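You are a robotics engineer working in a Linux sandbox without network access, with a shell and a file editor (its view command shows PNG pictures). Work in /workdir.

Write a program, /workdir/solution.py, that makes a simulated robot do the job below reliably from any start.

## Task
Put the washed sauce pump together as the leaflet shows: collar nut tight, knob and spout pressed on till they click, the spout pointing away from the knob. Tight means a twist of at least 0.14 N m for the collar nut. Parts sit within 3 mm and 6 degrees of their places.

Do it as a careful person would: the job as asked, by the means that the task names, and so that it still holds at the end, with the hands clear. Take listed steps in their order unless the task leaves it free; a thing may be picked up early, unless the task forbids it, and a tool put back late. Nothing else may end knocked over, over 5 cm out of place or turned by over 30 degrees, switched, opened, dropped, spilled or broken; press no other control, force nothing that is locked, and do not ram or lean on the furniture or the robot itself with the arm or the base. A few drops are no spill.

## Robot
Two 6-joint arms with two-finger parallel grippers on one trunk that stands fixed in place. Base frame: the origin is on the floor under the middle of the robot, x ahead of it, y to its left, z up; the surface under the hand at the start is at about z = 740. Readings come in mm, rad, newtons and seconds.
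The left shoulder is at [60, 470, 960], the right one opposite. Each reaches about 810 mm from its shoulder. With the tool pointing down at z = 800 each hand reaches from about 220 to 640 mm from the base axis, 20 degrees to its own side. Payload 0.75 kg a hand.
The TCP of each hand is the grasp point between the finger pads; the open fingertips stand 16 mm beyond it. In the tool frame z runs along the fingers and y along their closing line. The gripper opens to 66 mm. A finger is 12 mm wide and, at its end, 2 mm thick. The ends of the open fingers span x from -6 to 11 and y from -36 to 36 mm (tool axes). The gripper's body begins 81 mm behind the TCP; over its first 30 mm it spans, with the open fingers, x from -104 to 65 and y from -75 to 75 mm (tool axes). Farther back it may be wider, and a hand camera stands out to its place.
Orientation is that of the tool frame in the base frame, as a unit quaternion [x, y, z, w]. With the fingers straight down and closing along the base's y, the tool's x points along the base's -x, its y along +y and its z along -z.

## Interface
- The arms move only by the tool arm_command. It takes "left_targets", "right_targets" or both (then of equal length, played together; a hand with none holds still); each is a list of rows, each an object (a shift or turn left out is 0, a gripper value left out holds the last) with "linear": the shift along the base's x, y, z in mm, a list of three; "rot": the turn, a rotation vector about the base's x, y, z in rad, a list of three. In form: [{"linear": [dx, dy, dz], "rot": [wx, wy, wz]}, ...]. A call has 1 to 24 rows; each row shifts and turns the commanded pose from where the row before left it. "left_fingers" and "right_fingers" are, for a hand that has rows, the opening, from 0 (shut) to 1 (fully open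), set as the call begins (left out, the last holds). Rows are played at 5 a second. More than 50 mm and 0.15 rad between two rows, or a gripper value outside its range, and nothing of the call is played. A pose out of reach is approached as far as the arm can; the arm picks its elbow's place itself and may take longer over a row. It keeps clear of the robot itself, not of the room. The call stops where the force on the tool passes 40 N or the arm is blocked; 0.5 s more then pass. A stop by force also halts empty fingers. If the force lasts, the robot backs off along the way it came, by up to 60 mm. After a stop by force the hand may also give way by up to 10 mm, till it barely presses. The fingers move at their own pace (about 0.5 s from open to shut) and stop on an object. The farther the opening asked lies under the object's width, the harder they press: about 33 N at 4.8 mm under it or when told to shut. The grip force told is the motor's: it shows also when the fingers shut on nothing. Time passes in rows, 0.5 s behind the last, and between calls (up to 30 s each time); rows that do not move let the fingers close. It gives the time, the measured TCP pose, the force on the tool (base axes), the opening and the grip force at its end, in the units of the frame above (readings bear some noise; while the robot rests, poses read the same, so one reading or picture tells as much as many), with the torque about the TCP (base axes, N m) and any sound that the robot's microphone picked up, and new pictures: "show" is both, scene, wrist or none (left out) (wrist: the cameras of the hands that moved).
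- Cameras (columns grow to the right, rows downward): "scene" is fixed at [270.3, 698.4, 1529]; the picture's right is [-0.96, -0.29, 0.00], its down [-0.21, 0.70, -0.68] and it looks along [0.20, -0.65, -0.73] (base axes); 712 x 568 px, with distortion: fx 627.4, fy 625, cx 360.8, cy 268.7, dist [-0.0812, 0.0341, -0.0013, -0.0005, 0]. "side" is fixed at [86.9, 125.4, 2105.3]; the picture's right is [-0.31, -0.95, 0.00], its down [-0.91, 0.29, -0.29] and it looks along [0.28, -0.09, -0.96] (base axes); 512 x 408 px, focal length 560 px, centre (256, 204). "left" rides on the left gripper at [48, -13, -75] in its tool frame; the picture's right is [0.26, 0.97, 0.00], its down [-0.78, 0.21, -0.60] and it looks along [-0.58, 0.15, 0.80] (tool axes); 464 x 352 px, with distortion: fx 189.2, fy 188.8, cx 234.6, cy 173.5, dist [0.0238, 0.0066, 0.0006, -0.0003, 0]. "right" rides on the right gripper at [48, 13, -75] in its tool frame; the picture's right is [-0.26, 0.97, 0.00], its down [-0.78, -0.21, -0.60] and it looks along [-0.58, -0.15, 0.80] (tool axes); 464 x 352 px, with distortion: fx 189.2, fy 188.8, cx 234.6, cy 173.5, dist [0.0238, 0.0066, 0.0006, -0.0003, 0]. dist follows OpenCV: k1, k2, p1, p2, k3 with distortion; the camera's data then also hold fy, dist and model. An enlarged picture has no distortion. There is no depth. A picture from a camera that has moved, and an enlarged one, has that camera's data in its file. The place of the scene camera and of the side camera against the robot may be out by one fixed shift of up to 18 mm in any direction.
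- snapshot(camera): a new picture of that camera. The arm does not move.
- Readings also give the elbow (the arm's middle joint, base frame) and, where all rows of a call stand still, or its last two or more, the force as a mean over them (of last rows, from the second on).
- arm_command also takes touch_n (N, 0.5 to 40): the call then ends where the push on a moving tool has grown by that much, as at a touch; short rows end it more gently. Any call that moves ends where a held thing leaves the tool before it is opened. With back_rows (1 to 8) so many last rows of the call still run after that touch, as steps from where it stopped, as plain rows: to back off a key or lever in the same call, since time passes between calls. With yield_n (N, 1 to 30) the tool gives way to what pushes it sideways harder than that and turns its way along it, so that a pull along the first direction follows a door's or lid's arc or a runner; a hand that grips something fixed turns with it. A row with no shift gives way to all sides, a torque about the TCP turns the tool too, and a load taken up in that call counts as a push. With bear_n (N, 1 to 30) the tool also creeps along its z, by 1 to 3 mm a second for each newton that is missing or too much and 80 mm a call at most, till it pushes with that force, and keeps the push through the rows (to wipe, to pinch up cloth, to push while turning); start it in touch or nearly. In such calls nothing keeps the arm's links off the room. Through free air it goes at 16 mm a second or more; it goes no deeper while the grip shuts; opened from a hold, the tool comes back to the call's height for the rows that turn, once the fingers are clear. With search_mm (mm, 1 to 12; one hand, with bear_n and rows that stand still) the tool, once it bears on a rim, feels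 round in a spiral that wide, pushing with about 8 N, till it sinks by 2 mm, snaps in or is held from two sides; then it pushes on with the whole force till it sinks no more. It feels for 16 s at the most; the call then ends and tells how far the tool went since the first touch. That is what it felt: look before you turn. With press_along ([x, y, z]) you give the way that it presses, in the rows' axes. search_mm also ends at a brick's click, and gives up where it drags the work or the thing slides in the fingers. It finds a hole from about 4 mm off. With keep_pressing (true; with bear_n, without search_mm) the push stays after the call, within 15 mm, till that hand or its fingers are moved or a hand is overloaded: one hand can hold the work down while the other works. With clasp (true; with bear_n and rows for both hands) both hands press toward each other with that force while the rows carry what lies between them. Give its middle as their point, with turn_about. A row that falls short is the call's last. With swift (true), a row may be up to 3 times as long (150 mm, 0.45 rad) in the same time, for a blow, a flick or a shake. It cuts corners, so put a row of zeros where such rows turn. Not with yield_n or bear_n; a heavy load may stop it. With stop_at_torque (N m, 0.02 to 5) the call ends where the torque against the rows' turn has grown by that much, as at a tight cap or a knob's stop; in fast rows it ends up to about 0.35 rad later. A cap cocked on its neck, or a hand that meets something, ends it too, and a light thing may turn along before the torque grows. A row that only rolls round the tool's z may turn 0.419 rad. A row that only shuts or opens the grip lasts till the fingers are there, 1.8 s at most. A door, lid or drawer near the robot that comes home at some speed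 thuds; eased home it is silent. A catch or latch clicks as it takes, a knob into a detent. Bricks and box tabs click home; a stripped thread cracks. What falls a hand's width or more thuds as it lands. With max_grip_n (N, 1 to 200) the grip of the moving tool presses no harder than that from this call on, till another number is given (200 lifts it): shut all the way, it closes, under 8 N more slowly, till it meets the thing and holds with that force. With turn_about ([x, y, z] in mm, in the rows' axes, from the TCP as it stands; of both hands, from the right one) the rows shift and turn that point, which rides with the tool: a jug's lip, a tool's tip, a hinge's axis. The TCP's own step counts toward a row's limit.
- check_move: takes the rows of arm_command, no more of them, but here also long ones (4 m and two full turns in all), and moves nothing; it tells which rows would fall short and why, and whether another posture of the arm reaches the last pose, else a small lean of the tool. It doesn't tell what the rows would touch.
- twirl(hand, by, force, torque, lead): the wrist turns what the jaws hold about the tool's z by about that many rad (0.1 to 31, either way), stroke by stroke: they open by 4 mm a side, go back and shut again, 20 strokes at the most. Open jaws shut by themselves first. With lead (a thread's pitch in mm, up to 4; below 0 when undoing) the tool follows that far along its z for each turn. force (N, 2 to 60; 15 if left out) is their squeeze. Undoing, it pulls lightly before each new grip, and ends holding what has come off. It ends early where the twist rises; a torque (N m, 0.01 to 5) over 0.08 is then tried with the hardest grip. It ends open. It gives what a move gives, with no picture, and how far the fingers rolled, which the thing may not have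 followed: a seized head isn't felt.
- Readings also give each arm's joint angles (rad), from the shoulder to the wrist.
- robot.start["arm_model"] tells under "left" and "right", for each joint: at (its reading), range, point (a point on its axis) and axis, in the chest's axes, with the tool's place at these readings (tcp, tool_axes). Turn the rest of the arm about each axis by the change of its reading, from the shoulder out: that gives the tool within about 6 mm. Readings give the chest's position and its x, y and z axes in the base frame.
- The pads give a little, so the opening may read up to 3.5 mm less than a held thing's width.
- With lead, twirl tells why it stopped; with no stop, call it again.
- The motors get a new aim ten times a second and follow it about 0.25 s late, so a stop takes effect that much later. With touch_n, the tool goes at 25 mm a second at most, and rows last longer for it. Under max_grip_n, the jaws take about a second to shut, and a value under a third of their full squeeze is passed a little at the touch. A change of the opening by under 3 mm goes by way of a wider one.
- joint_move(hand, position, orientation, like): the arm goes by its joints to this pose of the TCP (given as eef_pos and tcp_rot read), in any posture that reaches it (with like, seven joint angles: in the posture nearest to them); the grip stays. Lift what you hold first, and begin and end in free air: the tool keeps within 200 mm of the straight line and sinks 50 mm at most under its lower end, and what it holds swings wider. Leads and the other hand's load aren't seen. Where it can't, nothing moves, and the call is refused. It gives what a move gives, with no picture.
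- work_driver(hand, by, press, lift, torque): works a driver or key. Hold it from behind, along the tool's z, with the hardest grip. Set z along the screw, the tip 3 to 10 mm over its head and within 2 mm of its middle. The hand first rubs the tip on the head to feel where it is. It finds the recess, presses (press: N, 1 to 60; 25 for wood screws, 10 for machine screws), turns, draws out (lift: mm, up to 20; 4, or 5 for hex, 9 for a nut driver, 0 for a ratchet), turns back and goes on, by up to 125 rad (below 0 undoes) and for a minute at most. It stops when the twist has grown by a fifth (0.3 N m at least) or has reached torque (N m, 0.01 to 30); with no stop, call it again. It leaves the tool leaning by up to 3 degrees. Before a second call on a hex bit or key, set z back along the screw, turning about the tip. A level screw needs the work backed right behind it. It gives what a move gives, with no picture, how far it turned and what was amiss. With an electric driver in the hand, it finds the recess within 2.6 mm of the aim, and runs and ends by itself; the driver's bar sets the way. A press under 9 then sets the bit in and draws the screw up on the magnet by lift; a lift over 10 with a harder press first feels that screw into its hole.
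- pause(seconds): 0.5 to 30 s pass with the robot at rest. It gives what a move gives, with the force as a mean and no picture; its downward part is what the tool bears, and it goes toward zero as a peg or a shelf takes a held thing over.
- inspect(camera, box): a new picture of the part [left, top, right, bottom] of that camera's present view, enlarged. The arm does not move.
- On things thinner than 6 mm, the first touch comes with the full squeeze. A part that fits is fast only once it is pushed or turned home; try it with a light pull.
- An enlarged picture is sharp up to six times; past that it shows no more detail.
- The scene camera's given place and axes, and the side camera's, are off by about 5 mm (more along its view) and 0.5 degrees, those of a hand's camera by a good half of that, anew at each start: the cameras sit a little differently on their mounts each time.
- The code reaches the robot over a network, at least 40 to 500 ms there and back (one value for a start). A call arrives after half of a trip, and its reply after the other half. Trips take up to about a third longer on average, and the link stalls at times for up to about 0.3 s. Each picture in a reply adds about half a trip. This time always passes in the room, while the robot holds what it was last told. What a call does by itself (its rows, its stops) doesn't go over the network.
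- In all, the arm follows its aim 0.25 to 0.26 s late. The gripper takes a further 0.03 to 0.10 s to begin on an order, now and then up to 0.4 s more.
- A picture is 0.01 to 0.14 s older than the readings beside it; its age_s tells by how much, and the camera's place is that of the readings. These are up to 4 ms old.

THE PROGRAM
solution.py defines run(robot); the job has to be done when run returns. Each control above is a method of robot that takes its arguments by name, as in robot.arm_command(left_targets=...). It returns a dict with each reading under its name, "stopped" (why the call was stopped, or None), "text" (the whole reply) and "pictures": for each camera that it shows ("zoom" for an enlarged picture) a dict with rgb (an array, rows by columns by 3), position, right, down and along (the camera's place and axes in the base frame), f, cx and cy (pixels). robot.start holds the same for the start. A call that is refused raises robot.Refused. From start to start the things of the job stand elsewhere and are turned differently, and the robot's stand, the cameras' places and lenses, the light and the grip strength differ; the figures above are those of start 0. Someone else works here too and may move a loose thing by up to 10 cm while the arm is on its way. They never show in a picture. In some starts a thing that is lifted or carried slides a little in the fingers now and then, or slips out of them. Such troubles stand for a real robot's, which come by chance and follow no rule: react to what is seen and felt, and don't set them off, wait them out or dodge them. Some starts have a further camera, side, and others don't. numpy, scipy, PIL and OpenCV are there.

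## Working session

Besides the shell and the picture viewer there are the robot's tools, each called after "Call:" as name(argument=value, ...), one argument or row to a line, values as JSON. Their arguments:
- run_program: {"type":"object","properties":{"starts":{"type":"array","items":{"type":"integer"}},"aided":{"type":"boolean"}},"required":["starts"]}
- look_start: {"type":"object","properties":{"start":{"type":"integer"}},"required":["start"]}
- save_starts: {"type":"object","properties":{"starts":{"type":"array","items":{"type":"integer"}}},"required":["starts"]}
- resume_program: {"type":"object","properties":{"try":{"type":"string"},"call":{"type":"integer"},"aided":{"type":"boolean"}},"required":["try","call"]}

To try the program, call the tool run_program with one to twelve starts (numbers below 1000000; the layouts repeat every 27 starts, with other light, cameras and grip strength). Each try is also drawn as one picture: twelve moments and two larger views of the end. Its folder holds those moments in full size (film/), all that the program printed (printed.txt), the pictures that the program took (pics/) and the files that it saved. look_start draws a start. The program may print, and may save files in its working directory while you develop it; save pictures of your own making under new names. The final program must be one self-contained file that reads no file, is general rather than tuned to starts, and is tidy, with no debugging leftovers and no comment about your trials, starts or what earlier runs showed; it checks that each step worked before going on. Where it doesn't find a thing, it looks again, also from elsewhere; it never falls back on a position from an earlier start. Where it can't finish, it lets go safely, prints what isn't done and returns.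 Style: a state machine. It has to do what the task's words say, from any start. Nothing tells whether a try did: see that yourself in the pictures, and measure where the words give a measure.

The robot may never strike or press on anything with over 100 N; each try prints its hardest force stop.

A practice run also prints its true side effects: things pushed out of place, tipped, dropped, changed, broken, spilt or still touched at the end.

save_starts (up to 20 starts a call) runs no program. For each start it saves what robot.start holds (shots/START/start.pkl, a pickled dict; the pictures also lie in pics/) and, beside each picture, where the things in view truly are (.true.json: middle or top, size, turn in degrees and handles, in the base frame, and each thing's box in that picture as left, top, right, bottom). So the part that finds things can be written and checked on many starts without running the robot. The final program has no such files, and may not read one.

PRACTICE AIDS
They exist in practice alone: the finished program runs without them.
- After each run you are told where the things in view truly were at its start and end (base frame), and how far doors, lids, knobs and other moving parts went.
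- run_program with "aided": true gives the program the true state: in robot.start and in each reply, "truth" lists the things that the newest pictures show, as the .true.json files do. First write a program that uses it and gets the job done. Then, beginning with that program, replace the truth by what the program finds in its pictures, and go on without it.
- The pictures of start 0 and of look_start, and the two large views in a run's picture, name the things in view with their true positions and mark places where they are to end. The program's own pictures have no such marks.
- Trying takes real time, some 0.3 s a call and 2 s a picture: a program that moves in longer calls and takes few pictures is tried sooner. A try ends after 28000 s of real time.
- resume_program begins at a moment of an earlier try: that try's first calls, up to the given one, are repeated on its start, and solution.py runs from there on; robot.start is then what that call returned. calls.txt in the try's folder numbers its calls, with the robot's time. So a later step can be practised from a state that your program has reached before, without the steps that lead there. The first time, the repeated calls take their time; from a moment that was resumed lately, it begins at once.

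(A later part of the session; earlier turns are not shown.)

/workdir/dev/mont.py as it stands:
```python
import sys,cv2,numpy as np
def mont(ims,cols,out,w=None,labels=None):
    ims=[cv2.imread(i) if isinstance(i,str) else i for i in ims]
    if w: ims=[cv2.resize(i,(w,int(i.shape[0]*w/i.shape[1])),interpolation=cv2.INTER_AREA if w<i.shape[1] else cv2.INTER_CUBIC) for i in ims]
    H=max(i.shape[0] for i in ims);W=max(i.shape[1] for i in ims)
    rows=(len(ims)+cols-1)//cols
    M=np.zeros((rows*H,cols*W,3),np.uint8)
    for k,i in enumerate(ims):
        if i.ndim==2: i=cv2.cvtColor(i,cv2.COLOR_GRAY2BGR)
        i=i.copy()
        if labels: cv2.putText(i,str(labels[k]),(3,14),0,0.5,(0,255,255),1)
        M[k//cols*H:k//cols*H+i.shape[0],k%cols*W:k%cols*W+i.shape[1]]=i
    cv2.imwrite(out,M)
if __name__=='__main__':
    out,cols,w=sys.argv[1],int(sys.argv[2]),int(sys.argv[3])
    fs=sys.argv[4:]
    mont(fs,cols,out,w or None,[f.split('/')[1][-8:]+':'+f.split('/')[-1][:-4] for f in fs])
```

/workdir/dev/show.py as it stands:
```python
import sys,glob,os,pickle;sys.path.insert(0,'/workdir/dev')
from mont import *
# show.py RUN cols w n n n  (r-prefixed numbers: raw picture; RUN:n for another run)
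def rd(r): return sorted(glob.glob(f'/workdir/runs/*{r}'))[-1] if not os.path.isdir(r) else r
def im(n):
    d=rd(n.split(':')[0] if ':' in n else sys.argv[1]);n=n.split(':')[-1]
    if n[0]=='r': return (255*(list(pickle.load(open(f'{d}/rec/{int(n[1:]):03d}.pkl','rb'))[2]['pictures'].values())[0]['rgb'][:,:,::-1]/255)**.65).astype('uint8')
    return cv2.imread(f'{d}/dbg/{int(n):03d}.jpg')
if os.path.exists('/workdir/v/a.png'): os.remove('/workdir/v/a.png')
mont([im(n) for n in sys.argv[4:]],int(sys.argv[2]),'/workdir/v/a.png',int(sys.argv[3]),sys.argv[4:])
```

```bash
cd /workdir; cat src/h_plan.py
```

```text
# ---------------------------------------------------------------- choosing hands, grasps and ways

HOPELESS, REGRASP = 150, 3.5
Pick = collections.namedtuple("Pick", "cost arm twin grasp width")


def strain(q):
    """The cost of a posture: a straight elbow, a straight or folded wrist, a joint near its end."""
    room = np.minimum(q - LOWEST, HIGHEST - q) / (0.4, 0.1, 0.5, 0.4, 0.1, 0.4)
    cost = (barrier(q[..., 2], 1.0, 0.5) + barrier(q[..., 4], 0.5, 0.22) + barrier(q[..., 4], 1.55, 1.9)
            + barrier(room.min(-1), 1, 0.3))
    return cost + (cost / 5) ** 5


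def pitch(H):
    """How far the fingers lean from straight down; above 0, the hand's camera is underneath."""
    return np.arctan2(-H[..., 2, 0], -H[..., 2, 2])


def tightness(gaps):
    return barrier(gaps.min(-1), 6, 0.5) + 0.02 * (ramp(gaps, 20, 0) ** 2).sum(-1)


def crowding(scene, part, H, opening):
    """The cost of what the open hand comes near on its way to these poses, and of what blocks its camera or its jaws."""
    middles, radii = hand_balls(opening)
    points = np.concatenate([apply(backed(H, mm), middles) for mm in (0, NEAR, FAR)], 1)
    sight = apply(backed(H, NEAR), np.linspace((48, 0, -75), (6, 0, NEAR), 16))
    jaws = apply(H, grid([3], np.outer((1, -1), opening / 2 - np.arange(1, 5)).ravel(), [9]))
    return (tightness(scene.gaps(points, part) - np.tile(radii, 3)) + 0.04 * scene.unknown(points).sum(1)
            + 2 * ramp(scene.gaps(sight, part).min(1), 8, 3) + HOPELESS * (scene.gaps(jaws, part).min(1) < 0))


def best_opening(scene, part, H, width):
    """How far to open the fingers round a part: wide, unless there is little room."""
    return width + min((SPARE, 12, 16), key=lambda spare: crowding(scene, part, H[None], width + spare)[0] - spare / 4)


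def hold_costs(scene, part, T, rise, arms, grasps, widths, rough=False):
    """For each arm, grasp and twin, the cost of taking or leaving the part at T. Roughly, only the board is near."""
    H = T @ part.twins @ grasps[:, None]
    cost, low = np.full((len(arms), *H.shape[:2]), np.inf), np.full(H.shape[:2], np.inf)
    for width in set(widths):
        (middles, radii), some = hand_balls(width + SPARE), (H[..., 2, 2] < 0.2) & (widths == width)[:, None]
        heights = H[some][:, 2, :3] @ middles.T + H[some][:, 2, 3:] - radii
        low[some] = barrier(heights.min(1) - (BOARD_TOP if rough else TABLE - 6), 6, 0.5)
    fits = low < HOPELESS
    for arm, own in zip(arms, cost):
        q = np.array([arm.links.joints(P) for P in (H[fits], backed(H[fits], FAR), shift(rise * Z) @ H[fits])])
        own[fits] = strain(q).max(0) + barrier(np.ptp(q, axis=0).max(-1), 0.6, 1.3) + 1 + H[fits][:, 2, 2]
        own[fits] += part.weight * ramp(abs(q[0, :, 5]), 1.5, 2.6)
    for width in set(widths) if not rough else ():
        some = (cost.min(0) < HOPELESS) & (widths == width)[:, None]
        low[some] = crowding(scene, part, H[some], width + SPARE)
    lever = dot(np.cross(apply(T, part.shape.middle) - H[..., :3, 3], Z), H[..., :3, 1])
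    return cost + low + (lever * part.weight / 60) ** 2


def tumble(part, T, to, arms, grasps):
    """For each arm and grasp, the cost of a roll of the wrist that tips a heavy part over between two poses."""
    if not part.weight:
        return 0
    q = np.array([[arm.links.joints(end @ grasps) for end in (T, to)] for arm in arms])
    return 2.5 * part.weight * ramp(np.ptp(q[..., 3] + q[..., 5], axis=1), 3.6, 4.4)


def best_stroke(scene, arms, nut, T):
    """The arm, its first grasp and the angle for the easiest long stroke that turns a nut at T clockwise."""
    cost, strokes = hold_costs(scene, nut, T, 10, arms, nut.grasps, nut.widths), []
    q = np.array([arm.links.joints((T @ nut.twins @ nut.grasps[:, None]).reshape(-1, 4, 4)) for arm in arms])
    q = q.reshape(*cost.shape, 6)
    cost = cost + barrier(abs(q - np.roll(q, 1, 2)).max(-1), 0.5, 0.9)
    for n in range(2, 10):
        total = np.max([np.roll(cost, k, 2) for k in range(n + 1)], 0) + 16 / n
        a, k, j = np.unravel_index(total.argmin(), total.shape)
        strokes.append((total.min(), arms[a], nut.twins[j] @ nut.grasps[k], n * 15 * DEG))
    return min(strokes, key=lambda stroke: stroke[0])[1:]


def vantage(scene, arm, eye, target, off_fingers=22):
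    """The cost and the easiest pose of the hand, near its present one, with its camera at eye and the target in view."""
    H = shift(eye) @ EVERY_WAY @ shift(-arm.eye.local[:3, 3])
    x, y, z = (unit(target - eye) @ H[:, :3, :3]).T
    H = H[(abs(np.arctan2(x, z) + off_fingers * DEG) < 20 * DEG) & (abs(y + 0.1 * arm.side) < 0.17)]
    q, (middles, radii) = arm.links.joints(H), hand_balls(arm.width)
    cost = strain(q) + barrier((scene.gaps(apply(H, middles)) - radii).min(1), 15, 5) + norm(q - arm.q)
    return cost.min(), H[cost.argmin()]


def lookout(scene, arm, worker, target):
    """The best pose for a hand to watch from the side what the other one does at a target."""
    own, posts = worker.eye.T[:3, 3] - target, []
    points = apply(worker.held.T, thinned(worker.held.shape.touch, 60)) - 20 * Z if worker.held else target[None]
    for way in about(2, heading(arm.links.shoulder - target) + np.arange(-45, 46, 15) * DEG)[:, :3, 0]:
        eye = target + 280 * way + 70 * Z
        cost, H = vantage(scene, arm, eye, target)
        hidden = np.any([part.shape.hides(apply(inv(part.T), points), apply(inv(part.T), eye), 1)
                         for part in (worker.hand, *worker.fingers)], 0).mean()
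        gap = worker.gaps(apply(H, hand_balls(66)[0])).min()
        posts.append((cost + 6 * hidden + 6 * (way @ unit(own)) ** 2 + barrier(gap, 110, 60), H))
    return min(posts, key=lambda post: post[0])[1]


class Place:
    """Where a part can be let go, or so many mm of play short of it, turned so on its base.

    It gets there by stages, each of them a thing, a point on it, and the part's height above that point.
    In some places it has to be pressed home, in some it sinks by itself. A cramped place has a cost.
    """
    cost = 0

    def __init__(self, base, stages, turned=pose(), play=6.5, pressed=False, sinks=0):
        self.base, self.stages, self.turned, self.play, self.pressed, self.sinks = base, stages, turned, play, pressed, sinks

    def point(self, stage):
        return apply(self.stages[stage][0].T, self.stages[stage][1])

    def pose(self, stage):
        return pose(self.base.T[:3, :3], self.point(stage) + self.stages[stage][2] * Z) @ self.turned


def free_places(scene, arms, part):
    """Places on the board with room round them, as near to both arms as may be."""
    spots = grid(np.arange(-90, 91, 15), np.arange(-255, 256, 15), [0])
    points = apply(scene.board.T, spots)
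    around = points[:, None] + np.vstack([r * ALL_ROUND[:, :3, 0] for r in np.linspace(0, part.shape.radius + 45, 9)])
    taken = (scene.gaps(around + 7 * Z, part) < 6) @ np.repeat(np.linspace(1, 0.1, 9), 24)
    far = np.max([norm(points - arm.links.shoulder) for arm in arms], 0)
    chosen = []
    for spot in spots[np.argsort(taken + far / 25)]:
        if len(chosen) < 6 and all(norm(spot - other) > 55 for other in chosen):
            chosen.append(spot)
    places = [Place(scene.board, [(scene.board, spot, 12), (scene.board, spot, 0)], turned)
              for spot in chosen for stand in part.stands[:part.steady] for turned in part.yawed(stand, 8)]
    body = np.vstack([part.shape.touch, thinned(part.shape.skin, 900)])
    sideways = about(2, 2.4 * np.arange(len(body)))[:, :3, 0]
    for place in places:
        for room, place.cost in (20, 0), (11, 2), (4, 10), (0, np.inf):
            if scene.gaps(apply(place.pose(-1), body) + 3 * Z + room * sideways, part).min() > 2:
                break
    return [place for place in places if place.cost < np.inf]


class Route:
    """The cheapest way for a part to its goal: in one go, or set down and taken anew on the way."""

    def __init__(self, scene, arms, part, goal, perches):
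        self.scene, self.arms, self.part, self.goal = scene, arms, part, goal
        self.last, self.costs, self.rest, self.detour = self.costs_at(goal), {}, {goal: 0}, np.inf
        start = hold_costs(scene, part, part.T, 45, arms, part.grasps, part.widths).min(-1)
        if (start + self.straight(part.T)).min() > REGRASP + 3:
            rough = free_places(scene, arms, part) + perches
            self.costs = {place: [self.costs_at(place, True), self.straight(place.pose(-1))] for place in rough}
            for _ in range(25):
                self.solve()
                doubtful = set(self.stops(start)) & set(rough)
                if not doubtful:
                    break
                for place in doubtful:
                    self.costs[place][0] = self.costs_at(place)
                    rough.remove(place)
            self.rest.update({place: self.rest[place] + 2 for place in rough})

    def costs_at(self, place, rough=False):
        return self.place_costs(place, self.arms, self.part.grasps, self.part.widths, rough).min(-1) + 0.7 * rough

    def place_costs(self, place, arms, grasps, widths, rough=False):
        T = place.pose(-1)
        cost = hold_costs(self.scene, self.part, T, (place.pose(0) - T)[2, 3] + 25, arms, grasps, widths, rough)
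        cost += place.cost
        if place.pressed:
            cost += (norm(apply(grasps, 10 * Z[None])[..., :2]) / 6) ** 2
        if place.base is not self.scene.board:
            H = place.pose(0) @ self.part.twins @ grasps[:, None]
            x, z = (dot(place.point(0) - H[..., :3, 3], H[..., :3, axis]) for axis in (0, 2))
            liked = -25 if self.part.shape is BALL else 30
            cost += 2 * ramp((x - 48) / (z + 75), -0.15, 0.1) + np.minimum((pitch(H) / DEG - liked) ** 2 / 1600, 1.2)
        return cost

    def straight(self, T):
        """For each arm and grasp, what is left to pay if the part goes from T straight to its goal."""
        return self.last + self.part.costs + tumble(self.part, T, self.goal.pose(-1), self.arms, self.part.grasps)

    def solve(self):
        """Works out what is left to pay from each place on, and in each grasp if the part is set down first."""
        self.detour = np.inf
        for _ in range(3):
            for place, (cost, straight) in self.costs.items():
                self.rest[place] = REGRASP + (cost + np.minimum(straight, self.detour)).min()
                self.detour = np.minimum(self.detour, cost + self.rest[place] + self.part.costs)

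    def stops(self, cost):
        """The places on the cheapest way on from a pick with these costs."""
        places, straight = [], self.straight(self.part.T)
        while (cost + self.detour).min() < (cost + straight).min() and len(places) < 4:
            best = (cost + self.detour).argmin()
            places.append(min(self.costs, key=lambda place: self.costs[place][0].flat[best] + self.rest[place]))
            cost, straight = self.costs[places[-1]]
        return places

    def first(self, near=None):
        """The next pick. An arm that is near already goes first, turned as it is."""
        part = self.part
        cost = hold_costs(self.scene, part, part.T, 45, self.arms, part.grasps, part.widths)
        cost += np.minimum(self.straight(part.T), self.detour)[..., None]
        if near:
            H = part.T @ part.twins @ part.grasps[:, None]
            turned = np.arccos(np.clip(((H * near.hand.T)[..., :3, :3].sum((-1, -2)) - 1) / 2, -1, 1))
            cost += (2 + 0.2 * cost.min()) * np.array([ramp(turned + (arm is not near), 0, 0.6) for arm in self.arms])
        a, k, j = np.unravel_index(cost.argmin(), cost.shape)
        return Pick(cost.min(), self.arms[a], part.twins[j], part.grasps[k], part.widths[k])

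    def next_place(self, arm, aside=False):
        """The place and the twin for the part as this arm now holds it: on its way, or else aside on the board."""
        grasp, width = inv(self.part.local)[None], np.array([arm.width])
        costs = {place: rest + self.place_costs(place, [arm], grasp, width)[0, 0] + aside * HOPELESS
                 + np.sum(tumble(self.part, self.part.T, place.pose(-1), [arm], grasp)) for place, rest in self.rest.items()}
        if min(cost.min() for cost in costs.values()) > 25:
            costs.update({place: 15 + self.place_costs(place, [arm], grasp, width)[0, 0]
                          for place in free_places(self.scene, self.arms, self.part)})
        place = min(costs, key=lambda place: costs[place].min())
        if costs[place].min() > 10 * HOPELESS:
            raise Trouble(f"the {self.part.name} can't be put anywhere as it is held")
        return place, self.part.twins[costs[place].argmin()]


def access(scene, arms, steps, parts, way=(0, 0, 0)):
    """The cost of taking each of these parts once the steps before its own are done, with the jar moved by so much."""
    costs, saved = {}, {part: (part.parent, part.local) for part in scene.parts}
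    scene.jar.T = shift(way) @ scene.jar.T
    for part, place, seat in steps:
        if part in parts:
            cost = hold_costs(scene, part, part.T, 45, arms, part.grasps, part.widths).min((0, 2)) + part.costs
            costs[part] = 60 * np.tanh(cost.min() / 60)
        part.parent, part.local = place.base, seat
    for part in scene.parts:
        part.parent, part.local = saved[part]
    return costs


def best_tug(scene, arms, steps):
    """What to hold, how, and which way to pull, to get the jar away from parts behind it. None if it may stay."""
    jar, handle = scene.jar, scene.lid if scene.lid.seated else scene.jar
    loose = [part for part in scene.parts if part.local is not None and not part.rides(jar)]
    now = access(scene, arms, steps, [part for part in loose if jar.distance(part.middle) < 220])
    blocked = [part for part in now if now[part] > 7 and jar.distance(part.middle) < 120]
    walls = apply(jar.T, thinned(JAR.skin[JAR.skin[:, 2] < 40], 900))
    walls[:, 2] = np.maximum(walls[:, 2], BOARD_TOP + 8)
    best, tug = 25 if scene.lid.seated else 3, None

    def room(way):
        on_board = (BOARD.high - abs(apply(inv(scene.board.T), walls + way)))[:, :2].min()
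        return min([on_board + 20] + [thing.distance(walls + way).min() for thing in (scene.board, *loose)])

    def gain(parts, way):
        return sum(now[part] - cost for part, cost in access(scene, arms, steps, parts, way).items())

    for side in (-Y, X, -X) if blocked else ():
        leading = handle.grasps[:, :3, 3] @ side > 35
        grasps, widths = handle.grasps[leading], handle.widths[leading]
        for way in np.outer(np.arange(15, 136, 15), jar.T[:3, :3] @ side * (1, 1, 0)):
            if not leading.any() or room(way) < min(7, room(0) - 1):
                break
            cost = np.max([hold_costs(scene, handle, shift(k * way) @ handle.T, 0, arms, grasps, widths) for k in (0, 1)], 0)
            cost = cost[..., 0] + handle.costs[leading]
            (a, k), trouble = np.unravel_index(cost.argmin(), cost.shape), cost.min() / 2 + norm(way) / 40
            if gain(blocked, way) - trouble > best and (worth := gain(now, way) - trouble) > best:
                best, tug = worth, (handle, Pick(cost.min(), arms[a], pose(), grasps[k], widths[k]), way)
    return tug


def way_between(scene, arm, goal):
    """A joint path to a posture that keeps the hand, and what it holds, well above everything."""
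    middles, radii = hand_balls(arm.width)
    if arm.held:
        middles = np.vstack([middles, apply(arm.held.local, thinned(arm.held.shape.touch, 60))])
        radii = np.r_[radii, np.full(len(middles) - len(radii), 5)]
    up, ways = np.array([0, -1, 0.15, 0, 0, 0]), []
    for first, last in itertools.product((0, 0.12, 0.28, 0.5), repeat=2):
        corners = [arm.q, arm.q + first * up, goal + last * up, goal]
        path = [np.linspace(a, b, int(norm((b - a) * (14, 14, 10, 7, 7, 7)) + 0.99) + 1)[1:]
                for a, b in zip(corners, corners[1:])]
        path = np.clip(np.vstack([*path, goal]), LOWEST, HIGHEST)
        points = apply(arm.links.true_pose(np.vstack([path, (path[1:] + path[:-1]) / 2])), middles)
        risk = barrier((scene.gaps(points, arm.held) - radii).min(1), 40, 8) + scene.unknown(points).max(1)
        ways.append(((first + last) * (3 if arm.held else 1) + risk.sum(), path))
    return min(ways, key=lambda way: way[0])[1]
```

```bash
cd /workdir; d=$(ls -d runs/*028_start51); ls $d $d/dbg $d/ck | head -80; cat dev/ov.py
```

```text
runs/028_start51:
calls.txt
ck
dbg
film
film.png
log.txt
pics
printed.txt
rec
solution.py
start.pkl

runs/028_start51/ck:
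000_survey.pkl
090_recover.pkl
091_survey.pkl
143_make_room.pkl
143_tug.pkl
156_survey.pkl
207_approach.pkl
207_make_room.pkl
207_plan.pkl
211_take.pkl
217_carry.pkl
225_put.pkl
237_check.pkl
239_approach.pkl
239_make_room.pkl
239_next_step.pkl
239_plan.pkl
245_take.pkl
251_carry.pkl
259_put.pkl
280_check.pkl
281_recover.pkl
282_survey.pkl
303_approach.pkl
303_make_room.pkl
303_plan.pkl
305_recover.pkl
306_survey.pkl
324_approach.pkl
324_make_room.pkl
324_plan.pkl
326_recover.pkl
327_survey.pkl
345_approach.pkl
345_make_room.pkl
345_plan.pkl
347_take.pkl
349_recover.pkl
350_survey.pkl
368_approach.pkl
368_make_room.pkl
368_plan.pkl
370_take.pkl

runs/028_start51/dbg:
006.jpg
006.pkl
018.jpg
018.pkl
020.jpg
020.pkl
022.jpg
022.pkl
026.jpg
026.pkl
031.jpg
031.pkl
033.jpg
033.pkl
037.jpg
037.pkl
042.jpg
042.pkl
046.jpg
046.pkl
052.jpg
exec(open('/workdir/dev/rp.py').read())
Spy(None,0,'/workdir/v/rp');QUIET=True
def stitch(tiles,size):
    f = tiles[0]["f"]
    centres = [np.array([tile["cx"], tile["cy"]]) * f / tile["f"] for tile in tiles]
    centre = np.max(centres, 0)
    total = np.zeros((*(centre - np.min(centres, 0) + size).astype(int)[::-1], 4), np.float32)
    for tile, own in zip(tiles, centres):
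        fade = np.float32(np.outer(*map(np.hanning, tile["rgb"].shape[:2])) + 1e-4)[..., None]
        total += cv2.warpAffine(np.dstack([tile["rgb"] * fade, fade]), np.c_[np.eye(2) * f / tile["f"], centre - own],total.shape[1::-1], borderMode=cv2.BORDER_REPLICATE)
    return {"rgb": (total[..., :3] / total[..., 3:]).astype(np.uint8), "f": f, "cx": centre[0], "cy": centre[1]}
def first_survey(r):
    "views of the first survey and the scene as believed after it"
    d=rdir(r);f=sorted(glob.glob(d+'/ck/*_make_room.pkl'))[0];N=int(os.path.basename(f)[:3]);job=_load(f,SPY);V=[];tiles=[]
    for n in range(1,min(N,84)+1):
        nm,k,rp=rec(r,n)
        if nm=='inspect':
            tiles.append(rp['pictures']['zoom'])
            if os.path.exists(f'{d}/dbg/{n:03d}.pkl'):
                S=pickle.load(open(f'{d}/dbg/{n:03d}.pkl','rb'));F=[Thing(s,T,None,1.2) for s,T in zip(FINGERS*2,S['fingers'])] if k['camera'] in('left','right') else []
                v=View(stitch(tiles,np.array(tiles[0]['rgb'].shape[1::-1])),Thing(None,S['eye']),F);v.cam=k['camera'];V.append(v);tiles=[]
    return job.scene,V
def off(p,T,T0):
    return norm(apply(T,p.shape.middle)-apply(T0,p.shape.middle)),min(norm(step_to(T@w,T0)[3:]) for w in p.twins[::max(1,len(p.twins)//48)])/DEG*(p.shape is not BALL)
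def later_survey(r,a,b):
    "views taken in calls a+1..b and the job as it was at the survey that began at a"
    d=rdir(r);job=_load(glob.glob(f'{d}/ck/{a:03d}_survey.pkl')[0],SPY);V=[];tiles=[]
    for n in range(a+1,b+1):
        nm,k,rp=rec(r,n)
        if rp.get('truth'): job.truth=rp['truth']
        if nm=='inspect':
            tiles.append(rp['pictures']['zoom'])
            if os.path.exists(f'{d}/dbg/{n:03d}.pkl'):
                S=pickle.load(open(f'{d}/dbg/{n:03d}.pkl','rb'));F=[Thing(s,T,None,1.2) for s,T in zip(FINGERS*2,S['fingers'])] if k['camera'] in('left','right') else []
                v=View(stitch(tiles,np.array(tiles[0]['rgb'].shape[1::-1])),Thing(None,S['eye']),F);v.cam=k['camera'];V.append(v);tiles=[]
    return job,V
```

```bash
cd /workdir; cat src/d_vision.py
```

```text
# ---------------------------------------------------------------- fitting shapes to pictures

GRAIN, CLOSE = 64, 2.4


class Thing:
    """Something with a pose, which may ride on a parent: a part, a fixture, a piece of the robot or a camera."""

    def __init__(self, shape=None, local=None, parent=None, margin=0.5):
        self.shape, self.local, self.parent, self.margin = shape, local, parent, margin

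    @property
    def T(self):
        return self.parent.T @ self.local if self.parent else self.local

    @T.setter
    def T(self, T):
        self.local = inv(self.parent.T) @ T if self.parent else T

    @property
    def middle(self):
        return apply(self.T, self.shape.middle)

    def attach(self, parent):
        self.parent, self.T = parent, self.T

    def rides(self, other):
        return self is other or (self.parent is not None and self.parent.rides(other))

    def distance(self, points):
        return self.shape.distance(apply(inv(self.T), points))


def disc(size):
    return cv2.getStructuringElement(cv2.MORPH_ELLIPSE, (size, size))


def told_pose(picture):
    R = np.c_[picture["right"], picture["down"], picture["along"]]
    return pose(Rotation.from_matrix(R).as_matrix(), picture["position"])


class View:
    """One picture, the eye that took it and the things that may stand in its way."""

    def __init__(self, picture, eye, screens=()):
        self.rgb, self.eye, self.screens = np.asarray(picture["rgb"]), eye, list(screens)
        self.f = np.array([picture["f"], picture.get("fy", picture["f"])])
        self.centre = np.array([picture["cx"], picture["cy"]]) - 0.5
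        self.lens = picture.get("dist", np.zeros(5))
        self.size = np.array(self.rgb.shape[1::-1])
        self.cache = {}

    def project(self, points):
        """Pixels and depths of points."""
        c = (points - self.eye.T[:3, 3]) @ self.eye.T[:3, :3]
        xy = np.clip(c[..., :2] / np.maximum(c[..., 2:], 1), -3, 3)
        if np.any(self.lens):
            k1, k2, p1, p2, _ = self.lens
            r2 = dot(xy, xy)[..., None]
            xy = xy * (1 + k1 * r2 + k2 * r2 * r2 + 2 * (xy @ (p2, p1))[..., None]) + r2 * (p2, p1)
        return xy * self.f + self.centre, c[..., 2]

    def frames(self, points, border=3):
        uv, depth = self.project(points)
        return (depth > 15) & (uv > border).all(-1) & (uv < self.size - 1 - border).all(-1)

    def sees(self, points, owner=None, screens=None):
        """Which points are in the picture and not hidden."""
        seen, eye = self.frames(points), self.eye.T[:3, 3]
        others = [s for s in (self.screens if screens is None else screens) if s is not owner]
        for thing in ([owner] if owner else []) + others:
            way, off = unit(points - eye), thing.middle - eye
            near = seen & (norm(np.cross(way, off)) < thing.shape.radius + thing.margin)
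            if near.any():
                back = inv(thing.T)
                margin = -0.4 if thing is owner else thing.margin
                seen[near] = ~thing.shape.hides(apply(back, points[near]), apply(back, eye), margin)
        return seen

    def taken_by(self, *shapes):
        """Which pixels the things of these shapes take up."""
        mask = np.zeros(self.size[::-1], np.uint8)
        for thing in self.screens:
            if thing.shape in shapes:
                uv, depth = self.project(apply(thing.T, thing.shape.touch))
                cv2.fillConvexPoly(mask, cv2.convexHull(np.int32(uv[depth >= min(15, depth.max())])), 1)
        return mask > 0

    def slopes(self, blur):
        """Colour gradients along columns and rows, as whole numbers: the picture's grain comes to GRAIN."""
        if blur not in self.cache:
            tone = cv2.GaussianBlur(np.log(self.rgb + np.float32(25)), (0, 0), blur)
            if tone.ndim == 3:
                tone = tone @ np.float32([[1, 2, 1], [1, -2, 1], [1, 0, -2]]) / 3
            grain = max(np.median(norm(np.atleast_3d(cv2.Scharr(tone, -1, 1, 0)[::4, ::4]))), 0.085 / blur)
            self.cache[blur] = [np.atleast_3d(cv2.Scharr(tone, -1, *way, scale=GRAIN / float(grain)).astype(np.int16))
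                                for way in ((1, 0), (0, 1))]
        return self.cache[blur]

    def slope_products(self, blur):
        gx, gy = self.slopes(blur)
        return [np.einsum("ijk,ijk->ij", a, b, dtype=np.float32) / GRAIN ** 2 for a, b in ((gx, gx), (gx, gy), (gy, gy))]

    def looks(self, colour):
        """How much (0 to 1) each pixel has a colour. The board gives the measure of light and of a warm or cool cast."""
        if not {"tones", colour} & set(self.cache):
            tones = np.log(cv2.blur(self.rgb, (3, 3)) + np.float32(6))
            tones = tones @ np.float32([[1 / 3, 1, 0], [1 / 3, -1, -1], [1 / 3, 0, 1]])
            some = tones[::5, ::5].reshape(-1, 3)
            green = some[(some[:, 1] < -0.17) & (some[:, 1] > -0.6) & (some[:, 2] < -0.14)]
            board = np.median(green, 0) if len(green) > len(some) / 30 else np.array([4.4, -0.34, -0.28])
            measure = np.float32(np.r_[board[0], board @ (0, 0.43, -0.52) * np.array([1, -1.1])])
            self.cache["tones"] = np.float16(tones - measure).transpose(2, 0, 1), board - measure
        if colour not in self.cache:
            (light, red, blue), board = map(np.float32, self.cache["tones"])
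            if colour == "yellow":
                much = ramp(blue, -0.47, -0.72) * ramp(red, -0.15, 0)
            elif colour == "red":
                much = ramp(red, 0.35, 0.55) * ramp(blue, -0.6, -0.4)
            elif colour == "cream":
                much = ramp(np.hypot(red - 0.03, blue + 0.15), 0.16, 0.08)
            else:
                bare = np.minimum(np.hypot(red - board[1], blue - board[2]), np.hypot(red - 0.155, blue + 0.265))
                tint = np.hypot(red + 0.01, blue + 0.03)
                grey = ramp(bare - tint / 2, -0.07, 0.06) * ramp(tint, 0.4, 0.3)
                much = {"steel": grey, "white": grey * ramp(light, -0.4, 0.2),
                        "black": np.maximum(grey * ramp(light, 1.0, -0.45), ramp(light, -0.55, -1.0))}[colour]
            self.cache[colour] = np.float16(much)
        return self.cache[colour]

    def colour_at(self, colour, points):
        column, row = np.clip(np.rint(self.project(points)[0]), 0, self.size - 1).astype(int).T
        return np.float32(self.looks(colour)[row, column])

    def scale(self, point):
        """Pixels to the mm at a point."""
        return self.f[0] / max(self.project(point)[1], 40)

    def plain(self, thing):
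        """This view and the thing, but for open work that shows small: then both have its gaps filled."""
        scale = self.scale(thing.middle)
        if not thing.shape.envelope or scale > CLOSE:
            return self, thing
        if "filled" not in self.cache:
            gap, (xx, _, yy) = max(int(5 * scale), 3) | 1, self.slope_products(1.0)
            busy = np.clip(12 * np.sqrt(xx + yy), 30, 255).astype(np.uint8)
            busy = cv2.dilate(cv2.erode(cv2.erode(cv2.dilate(busy, disc(gap)), disc(gap + 2)), disc(gap)), disc(gap))
            wire = cv2.dilate(np.uint8(255 * self.looks("steel")), disc(gap)) * ramp(np.float32(busy), 60, 150) / 255
            view = self.cache["filled"] = copy.copy(self)
            view.rgb, view.cache = busy, {"steel": np.float16(wire)}
        self.cache["filled"].screens = [screen for screen in self.screens if screen is not thing]
        return self.cache["filled"], Thing(thing.shape.envelope, pose(), thing)

    def edges_near(self, uv, normal, reach):
        """Offsets and strengths (0 to 1) of the best few edges along each normal."""
        steps = np.arange(-reach - 1, reach + 2)
        at = (uv[:, None] + steps[None, :, None] * normal[:, None]).astype(np.float32)
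        gx, gy = (np.atleast_3d(cv2.remap(g, at, None, cv2.INTER_CUBIC)) for g in self.slopes(1.6 if reach > 9 else 1.0))
        nx, ny = normal.T[..., None, None] / GRAIN
        across, along = norm(gx * nx + gy * ny), norm(gy * nx - gx * ny)
        before, here, after = across[:, :-2], across[:, 1:-1], across[:, 2:]
        clear = np.maximum(here - 1.5 * along[:, 1:-1] - 1.5, 0) * ((here > before) & (here >= after))
        offset = steps[1:-1] + np.clip(0.5 * (after - before) / np.maximum(2 * here - before - after, 1e-6), -1, 1)
        strength = clear / (clear + 6)
        best = np.argsort(-strength * (1 - 0.5 * abs(offset) / reach), 1)[:, :5]
        return np.take_along_axis(offset, best, 1), np.take_along_axis(strength, best, 1)


def elbow_room(uv):
    """Weights for pixels that add up to one in each small square of the picture."""
    _, cell, crowd = np.unique((uv // 12) @ (1, 4096), return_inverse=True, return_counts=True)
    return 1 / crowd[cell]


class Outline:
    """The edges of one thing that one view should show."""

    def __init__(self, view, thing, most=500):
        view, thing = self.view, self.thing = view.plain(thing)
        shape = thing.shape
        for more in 1, 3:
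            index, border = shape.outline(apply(inv(thing.T), view.eye.T[:3, 3]), more * most)
            seen = view.sees(apply(thing.T, shape.edge[index]), thing)
            if seen.sum() > most / 4:
                break
        self.points, self.way, self.border = shape.edge[index[seen]], unit(shape.way[index[seen]]), border[seen]

    def pixels(self):
        """Where the edges fall, and their normals there."""
        uv = self.view.project(apply(self.thing.T, self.points))[0]
        way = unit(self.view.project(apply(self.thing.T, self.points + 0.1 * self.way))[0] - uv)
        return uv, way[:, ::-1] * (1, -1)

    def measure(self, reach):
        """Looks for the edges within so many pixels of where they should be."""
        view, points = self.view, apply(self.thing.T, self.points)
        self.uv, self.normal = self.pixels()
        self.offset, self.strength = view.edges_near(self.uv, self.normal, reach)
        self.pull = np.stack([dot(view.project(points + 0.05 * e)[0] - self.uv, self.normal) / 0.05
                              for e in (X, Y, Z)], 1)
        self.trust = np.where(self.border, 1.0, 0.3) * elbow_room(self.uv)

    def follows(self, mover):
        """1 if the edges go with the mover, -1 if the eye does, 0 if both do or neither."""
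        return self.thing.rides(mover) - self.view.eye.rides(mover)

    def lever(self, mover):
        """How far each edge moves in the picture for each of the six ways that the mover can step."""
        return self.follows(mover) * np.c_[self.pull, np.cross(apply(self.thing.T, self.points) - mover.T[:3, 3], self.pull)]

    def match(self, moved, width):
        """The offset that each edge asks for, and its weight, once the edges have moved by so much."""
        vote = self.strength * np.exp(-0.5 * ((self.offset - moved[:, None]) / width) ** 2)
        total = vote.sum(1)
        sharp = vote ** 2
        return (sharp * self.offset).sum(1) / (sharp.sum(1) + 1e-30), self.trust * total / (total + 0.15)

    def support(self, within=1.5):
        """For each edge, how plainly (0 to 1) the picture shows it where it should be."""
        offset, strength = self.view.edges_near(*self.pixels(), int(2 * within) + 1)
        return np.minimum(1, 2.5 * (strength * np.exp(-0.5 * (offset / within) ** 2)).max(1))


def outlines(views, things, most=500):
    found = [Outline(view, thing, most) for view in views for thing in things
             if view.frames(apply(thing.T, thing.shape.edge[::23])).any()]
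    return [o for o in found if len(o.points) >= 6]


def fit(views, things, free, reaches=(12, 7, 4, 3), most=500):
    """Moves things and eyes till the outlines lie on the pictures' edges.

    free maps each thing or eye that may move, parents first, to the information matrix of its present pose.
    Gives the covariance of the steps of them all, in that order.
    """
    slot = {mover: slice(6 * i, 6 * i + 6) for i, mover in enumerate(free)}
    home = {mover: Thing(None, mover.local, mover.parent) for mover in free}
    prior = np.zeros((6 * len(free),) * 2)
    for mover, s in slot.items():
        prior[s, s] = free[mover]
    for round_, reach in enumerate(reaches):
        if round_ % 2 == 0:
            lines = outlines(views, things, most)
        for line in lines:
            line.measure(reach)
            line.J = np.hstack([line.lever(mover) for mover in free])
        back = np.concatenate([step_to(mover.T, home[mover].T) for mover in free])
        step = np.zeros(len(prior))
        for width in np.geomspace(0.6 * reach, max(0.2 * reach, 0.8), 6):
            H, g = prior.copy(), prior @ back
            for line in lines:
                target, weight = line.match(line.J @ step, width)
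                weighted = line.J.T * (weight / max(0.6, width / 2) ** 2)
                H += weighted @ line.J
                g += weighted @ target
            step = np.linalg.solve(H, g)
        for mover, s in reversed(slot.items()):
            mover.T = nudge(mover.T, step[s])
    return inv(H)


def support(views, things, within=1.5):
    """The share of the things' outlines that the views bear out."""
    lines = outlines(views, things, 250)
    shown = [line.support(within)[line.border] for line in lines]
    return np.concatenate(shown + [np.zeros(3)]).mean()


def explained(views, thing):
    """The length of the thing's edges that the views show, less that of those they don't."""
    return sum((line.support(2) - 0.45) @ elbow_room(line.pixels()[0]) for line in outlines(views, [thing], 900))


def evidence(views, thing):
    """How well (0 to 1) outline and colours bear out that the thing is there, and how much of it should show."""
    total, shown, doubt = 0, 0, 0.1
    for view, thing in [view.plain(thing) for view in views]:
        index = thing.shape.front(apply(inv(thing.T), view.eye.T[:3, 3]), 80)
        points = apply(thing.T, thing.shape.skin[index])
        seen, colours = view.sees(points, thing), thing.shape.colour[index]
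        if seen.sum() > 4:
            coloured = sum(view.colour_at(c, points[seen & (colours == c)]).sum() for c in set(colours)) / seen.sum()
            within = np.clip(0.4 * view.scale(thing.middle), 1.3, 4)
            enough, doubt = (0.3, 0.04) if view.scale(thing.middle) > CLOSE else (0.7, doubt)
            total += seen.mean() * support([view], [thing], within) * ramp(coloured, enough / 7, enough)
            shown += seen.mean()
    return total / (shown + doubt), shown


def edge_maps(view, cell):
    """For eight directions of the normal, how plainly an edge runs through each cell of the picture."""
    if ("maps", cell) not in view.cache:
        xx, xy, yy = view.slope_products(1.0 if cell < 4 else 1.6)
        size = np.sqrt(np.hypot(xx - yy, 2 * xy))
        size = np.maximum(size - 0.7 * cv2.blur(size, (7, 7)) - 1, 0)
        size, way = size / (size + 2), np.arctan2(2 * xy, xx - yy)
        maps = []
        for k in range(8):
            m = size * np.clip(3 * np.cos(way - np.float32(k * np.pi / 4)) - 1.7, 0, 1)
            m = cv2.GaussianBlur(cv2.dilate(m, np.ones((cell + 1, cell + 1))), (0, 0), 0.4 * cell)[::cell, ::cell]
            maps.append(m - 0.7 * cv2.blur(m, (9, 9)))
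        view.cache["maps", cell] = np.pad(np.array(maps), ((0, 0), (1, 1), (1, 1)))
    return view.cache["maps", cell]


def edge_score(view, uv, normal, cell):
    maps = edge_maps(view, cell)
    k = np.rint(np.arctan2(normal[..., 1], normal[..., 0]) * 8 / np.pi).astype(int) % 8
    at = np.clip(uv / cell + 1.5, 0, np.array(maps.shape[:0:-1]) - 1).astype(int)
    return maps[k, at[..., 1], at[..., 0]]


def hunt(views, things, mover, steps, cell, keep=4):
    """The few poses, out of the mover's pose nudged by each step, that put most outline on edges."""
    score = np.zeros(len(steps))
    turns, origin = Rotation.from_rotvec(steps[:, 3:]).as_matrix(), mover.T[:3, 3]
    for line in (line for line in outlines(views, things, 100) if line.follows(mover)):
        points = apply(line.thing.T, np.vstack([line.points, line.points + 0.1 * line.way])) - origin
        for part in np.array_split(np.arange(len(steps)), len(steps) // 500 + 1):
            if line.follows(mover) < 0:
                moved = (points - steps[part, None, :3]) @ turns[part]
            else:
                moved = points @ turns[part].transpose(0, 2, 1) + steps[part, None, :3]
            uv, ahead = np.split(line.view.project(moved + origin)[0], 2, 1)
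            found = edge_score(line.view, uv, (ahead - uv)[..., ::-1] * (1, -1), cell)
            score[part] += found @ np.where(line.border, 1, 0.3) * min(1, np.ptp(uv[0], axis=0).max() / cell / 12)
    best, size = [], steps.std(0) + 1e-9
    for i in np.argsort(-score)[:60]:
        if len(best) < keep and all(norm((steps[i] - steps[j]) / size) > 0.7 for j in best):
            best.append(i)
    return [nudge(mover.T, steps[i]) for i in best]


def likely_poses(view, shape, rests, spots):
    """Ways for a shape to rest on the spots, each with how well it suits the view's edges and colours."""
    eye, colours = view.eye.T[:3, 3], sorted(set(shape.colour))
    scale = view.f[0] / np.median(view.project(spots)[1])
    cell = max(3, round(2.2 * scale))
    view, thing = view.plain(Thing(shape, shift(spots.mean(0))))
    tinted = [np.pad(cv2.blur(np.float32(view.looks(c)), (cell, cell))[::cell, ::cell], 1) for c in colours]
    maps = np.vstack([edge_maps(view, cell), tinted])
    fingers, blind = (np.pad(view.taken_by(*FINGERS, *more)[::cell, ::cell], 1) for more in ([], [JAR]))
    maps[:, fingers] = 0
    maps[:, blind] = np.maximum(maps[:, blind].T, [0.05] * 8 + [0.47] * len(colours)).T
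    strides = np.int32([1, maps.shape[2]])
    index = (view.project(spots)[0] / cell + 1.5).astype(np.int32) @ strides
    near = cv2.dilate(cv2.blur(np.max(tinted, 0), (3, 3)), disc(int(shape.radius * scale / cell) + 5 | 1))
    spots, index = (a[near.take(index, mode="clip") > 0.5] for a in (spots, index))
    blocks, found = (spots[:, :2] // (0.12 * view.f[0] / scale)) @ (1, 100), []
    for block in np.unique(blocks):
        here = np.flatnonzero(blocks == block)
        middle = spots[here].mean(0)
        ways = np.rint(5 * unit((eye - middle) @ rests[:, :3, :3])).tolist()
        points, tints = (np.array(a) for a in zip(*[thing.shape.aspect(tuple(way)) for way in ways]))
        uv = (view.project(apply(rests, points) + middle)[0] - view.project(middle)[0]) / cell
        rim, _, outside, inside = np.split(np.rint(uv).astype(np.int32) @ strides, [40, 80, 100], 1)
        rim += np.rint(heading(uv[:, 40:80] - uv[:, :40]) * 8 / np.pi + 4).astype(int) % 8 * maps[0].size
        inside += (8 + np.searchsorted(colours, tints)) * maps[0].size
        for some in np.array_split(here, len(here) * len(rests) // 30000 + 1):
            spot, rest = np.nonzero(maps.take(index[some, None, None] + inside[:, ::4], mode="clip").mean(-1) > 0.45)
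            score = sum(weight * maps.take(index[some[spot], None] + offsets[rest], mode="clip").mean(-1)
                        for weight, offsets in ((3, rim), (1, inside), (-0.6, outside + 8 * maps[0].size)))
            found += [(score[i], shift(spots[some[spot[i]]]) @ rests[rest[i]]) for i in np.argsort(-score)[:25]]
    return found


def distinct(found, keep):
    """The best few scored poses that differ from each other."""
    best = []
    for _, T in sorted(found, key=lambda f: -f[0])[:300]:
        if len(best) < keep and all(norm(step_to(T, other) / np.repeat((15, 0.7), 3)) > 1 for other in best):
            best.append(T)
    return best


def scatter(n, mm, degrees):
    """Steps strewn evenly up to these limits; the first is no step."""
    even = (np.outer(np.arange(n), np.sqrt([7, 11, 13, 2, 3, 5])) + 0.5) % 1 * 2 - 1
    return even * np.r_[np.ones(3) * mm, np.ones(3) * degrees * DEG]


def best_fit(views, things, mover, poses, known, reaches=(12, 7, 4, 3)):
    """Fits the mover from each of these poses and keeps the one that the pictures bear out best."""
    results = []
    for mover.T in poses:
        fit(views, things, {mover: known}, reaches, 250)
        results.append((support(views, things), mover.T))
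    share, mover.T = max(results, key=lambda r: r[0])
    return share


def steps_at(T, frame, steps):
    """Steps along and round the axes of a frame, as steps of the pose T."""
    shifts, turns, arm = steps[:, :3] @ frame[:3, :3].T, steps[:, 3:] @ frame[:3, :3].T, T[:3, 3] - frame[:3, 3]
    return np.c_[shifts + Rotation.from_rotvec(turns).apply(arm) - arm, turns]


def track(views, things, mover, frame, mm, degrees, tries=500):
    """Fits a mover that may be off by about so many mm and degrees along and round the axes of a frame."""
    scale = max(view.scale(frame[:3, 3]) for view in views)
    steps = steps_at(mover.T, frame, 2 * scatter(tries, mm, degrees))
    poses = [mover.T] + hunt(views, things, mover, steps, max(3, round(1.2 * scale)), 2)
    reaches = [max(3, round(r * scale)) for r in (2.4, 1.6, 1, 0.8)]
    return best_fit(views, things, mover, poses, spread_at(mover.T, frame, mm, degrees), reaches)


class Camera:
    """One of the robot's cameras, which can be asked for pictures."""

    def __init__(self, robot, name, eye):
        self.robot, self.name, self.eye = robot, name, eye
        self.first = View(robot.start["pictures"][name], eye)

    def whole(self, screens):
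        return View(self.robot.snapshot(camera=self.name)["pictures"][self.name], self.eye, screens)

    def window(self, points):
        uv = np.clip(self.first.project(points)[0], 0, self.first.size)
        return uv.min(0), uv.max(0)

    def enlarge(self, middle, share):
        size = np.ceil(self.first.size * np.clip(share, 1 / 6, 1))
        corner = np.clip(np.rint(middle - size / 2), 0, self.first.size - size)
        window = np.r_[corner, corner + size].astype(int).tolist()
        return self.robot.inspect(camera=self.name, box=window)["pictures"]["zoom"]

    def close_up(self, points, screens):
        low, high = self.window(points)
        return View(self.enlarge((low + high) / 2, max((high - low) / self.first.size)), self.eye, screens)

    def mosaic(self, points, mm_a_pixel, screens):
        """One sharp view of all these points, put together from enlarged pictures."""
        (low, high), size = self.window(points), self.first.size
        share = np.clip(mm_a_pixel * self.first.f[0] / self.first.project(points.mean(0))[1], 1 / 6, 1)
        counts = np.ceil((high - low + 1) / (0.93 * share * size)).astype(int)
        tiles = [self.enlarge(low + (high - low) * (np.array(cell) + 0.5) / counts, share) for cell in np.ndindex(*counts)]
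        f = tiles[0]["f"]
        centres = [np.array([tile["cx"], tile["cy"]]) * f / tile["f"] for tile in tiles]
        centre = np.max(centres, 0)
        total = np.zeros((*(centre - np.min(centres, 0) + size).astype(int)[::-1], 4), np.float32)
        for tile, own in zip(tiles, centres):
            fade = np.float32(np.outer(*map(np.hanning, tile["rgb"].shape[:2])) + 1e-4)[..., None]
            total += cv2.warpAffine(np.dstack([tile["rgb"] * fade, fade]), np.c_[np.eye(2) * f / tile["f"], centre - own],
                                    total.shape[1::-1], borderMode=cv2.BORDER_REPLICATE)
        rgb = (total[..., :3] / total[..., 3:]).astype(np.uint8)
        return View({"rgb": rgb, "f": f, "cx": centre[0], "cy": centre[1]}, self.eye, screens)
```

```bash
cd /workdir; python3 dev/show.py 028_start51 1 1300 6 18
```

```text
(no output)
```

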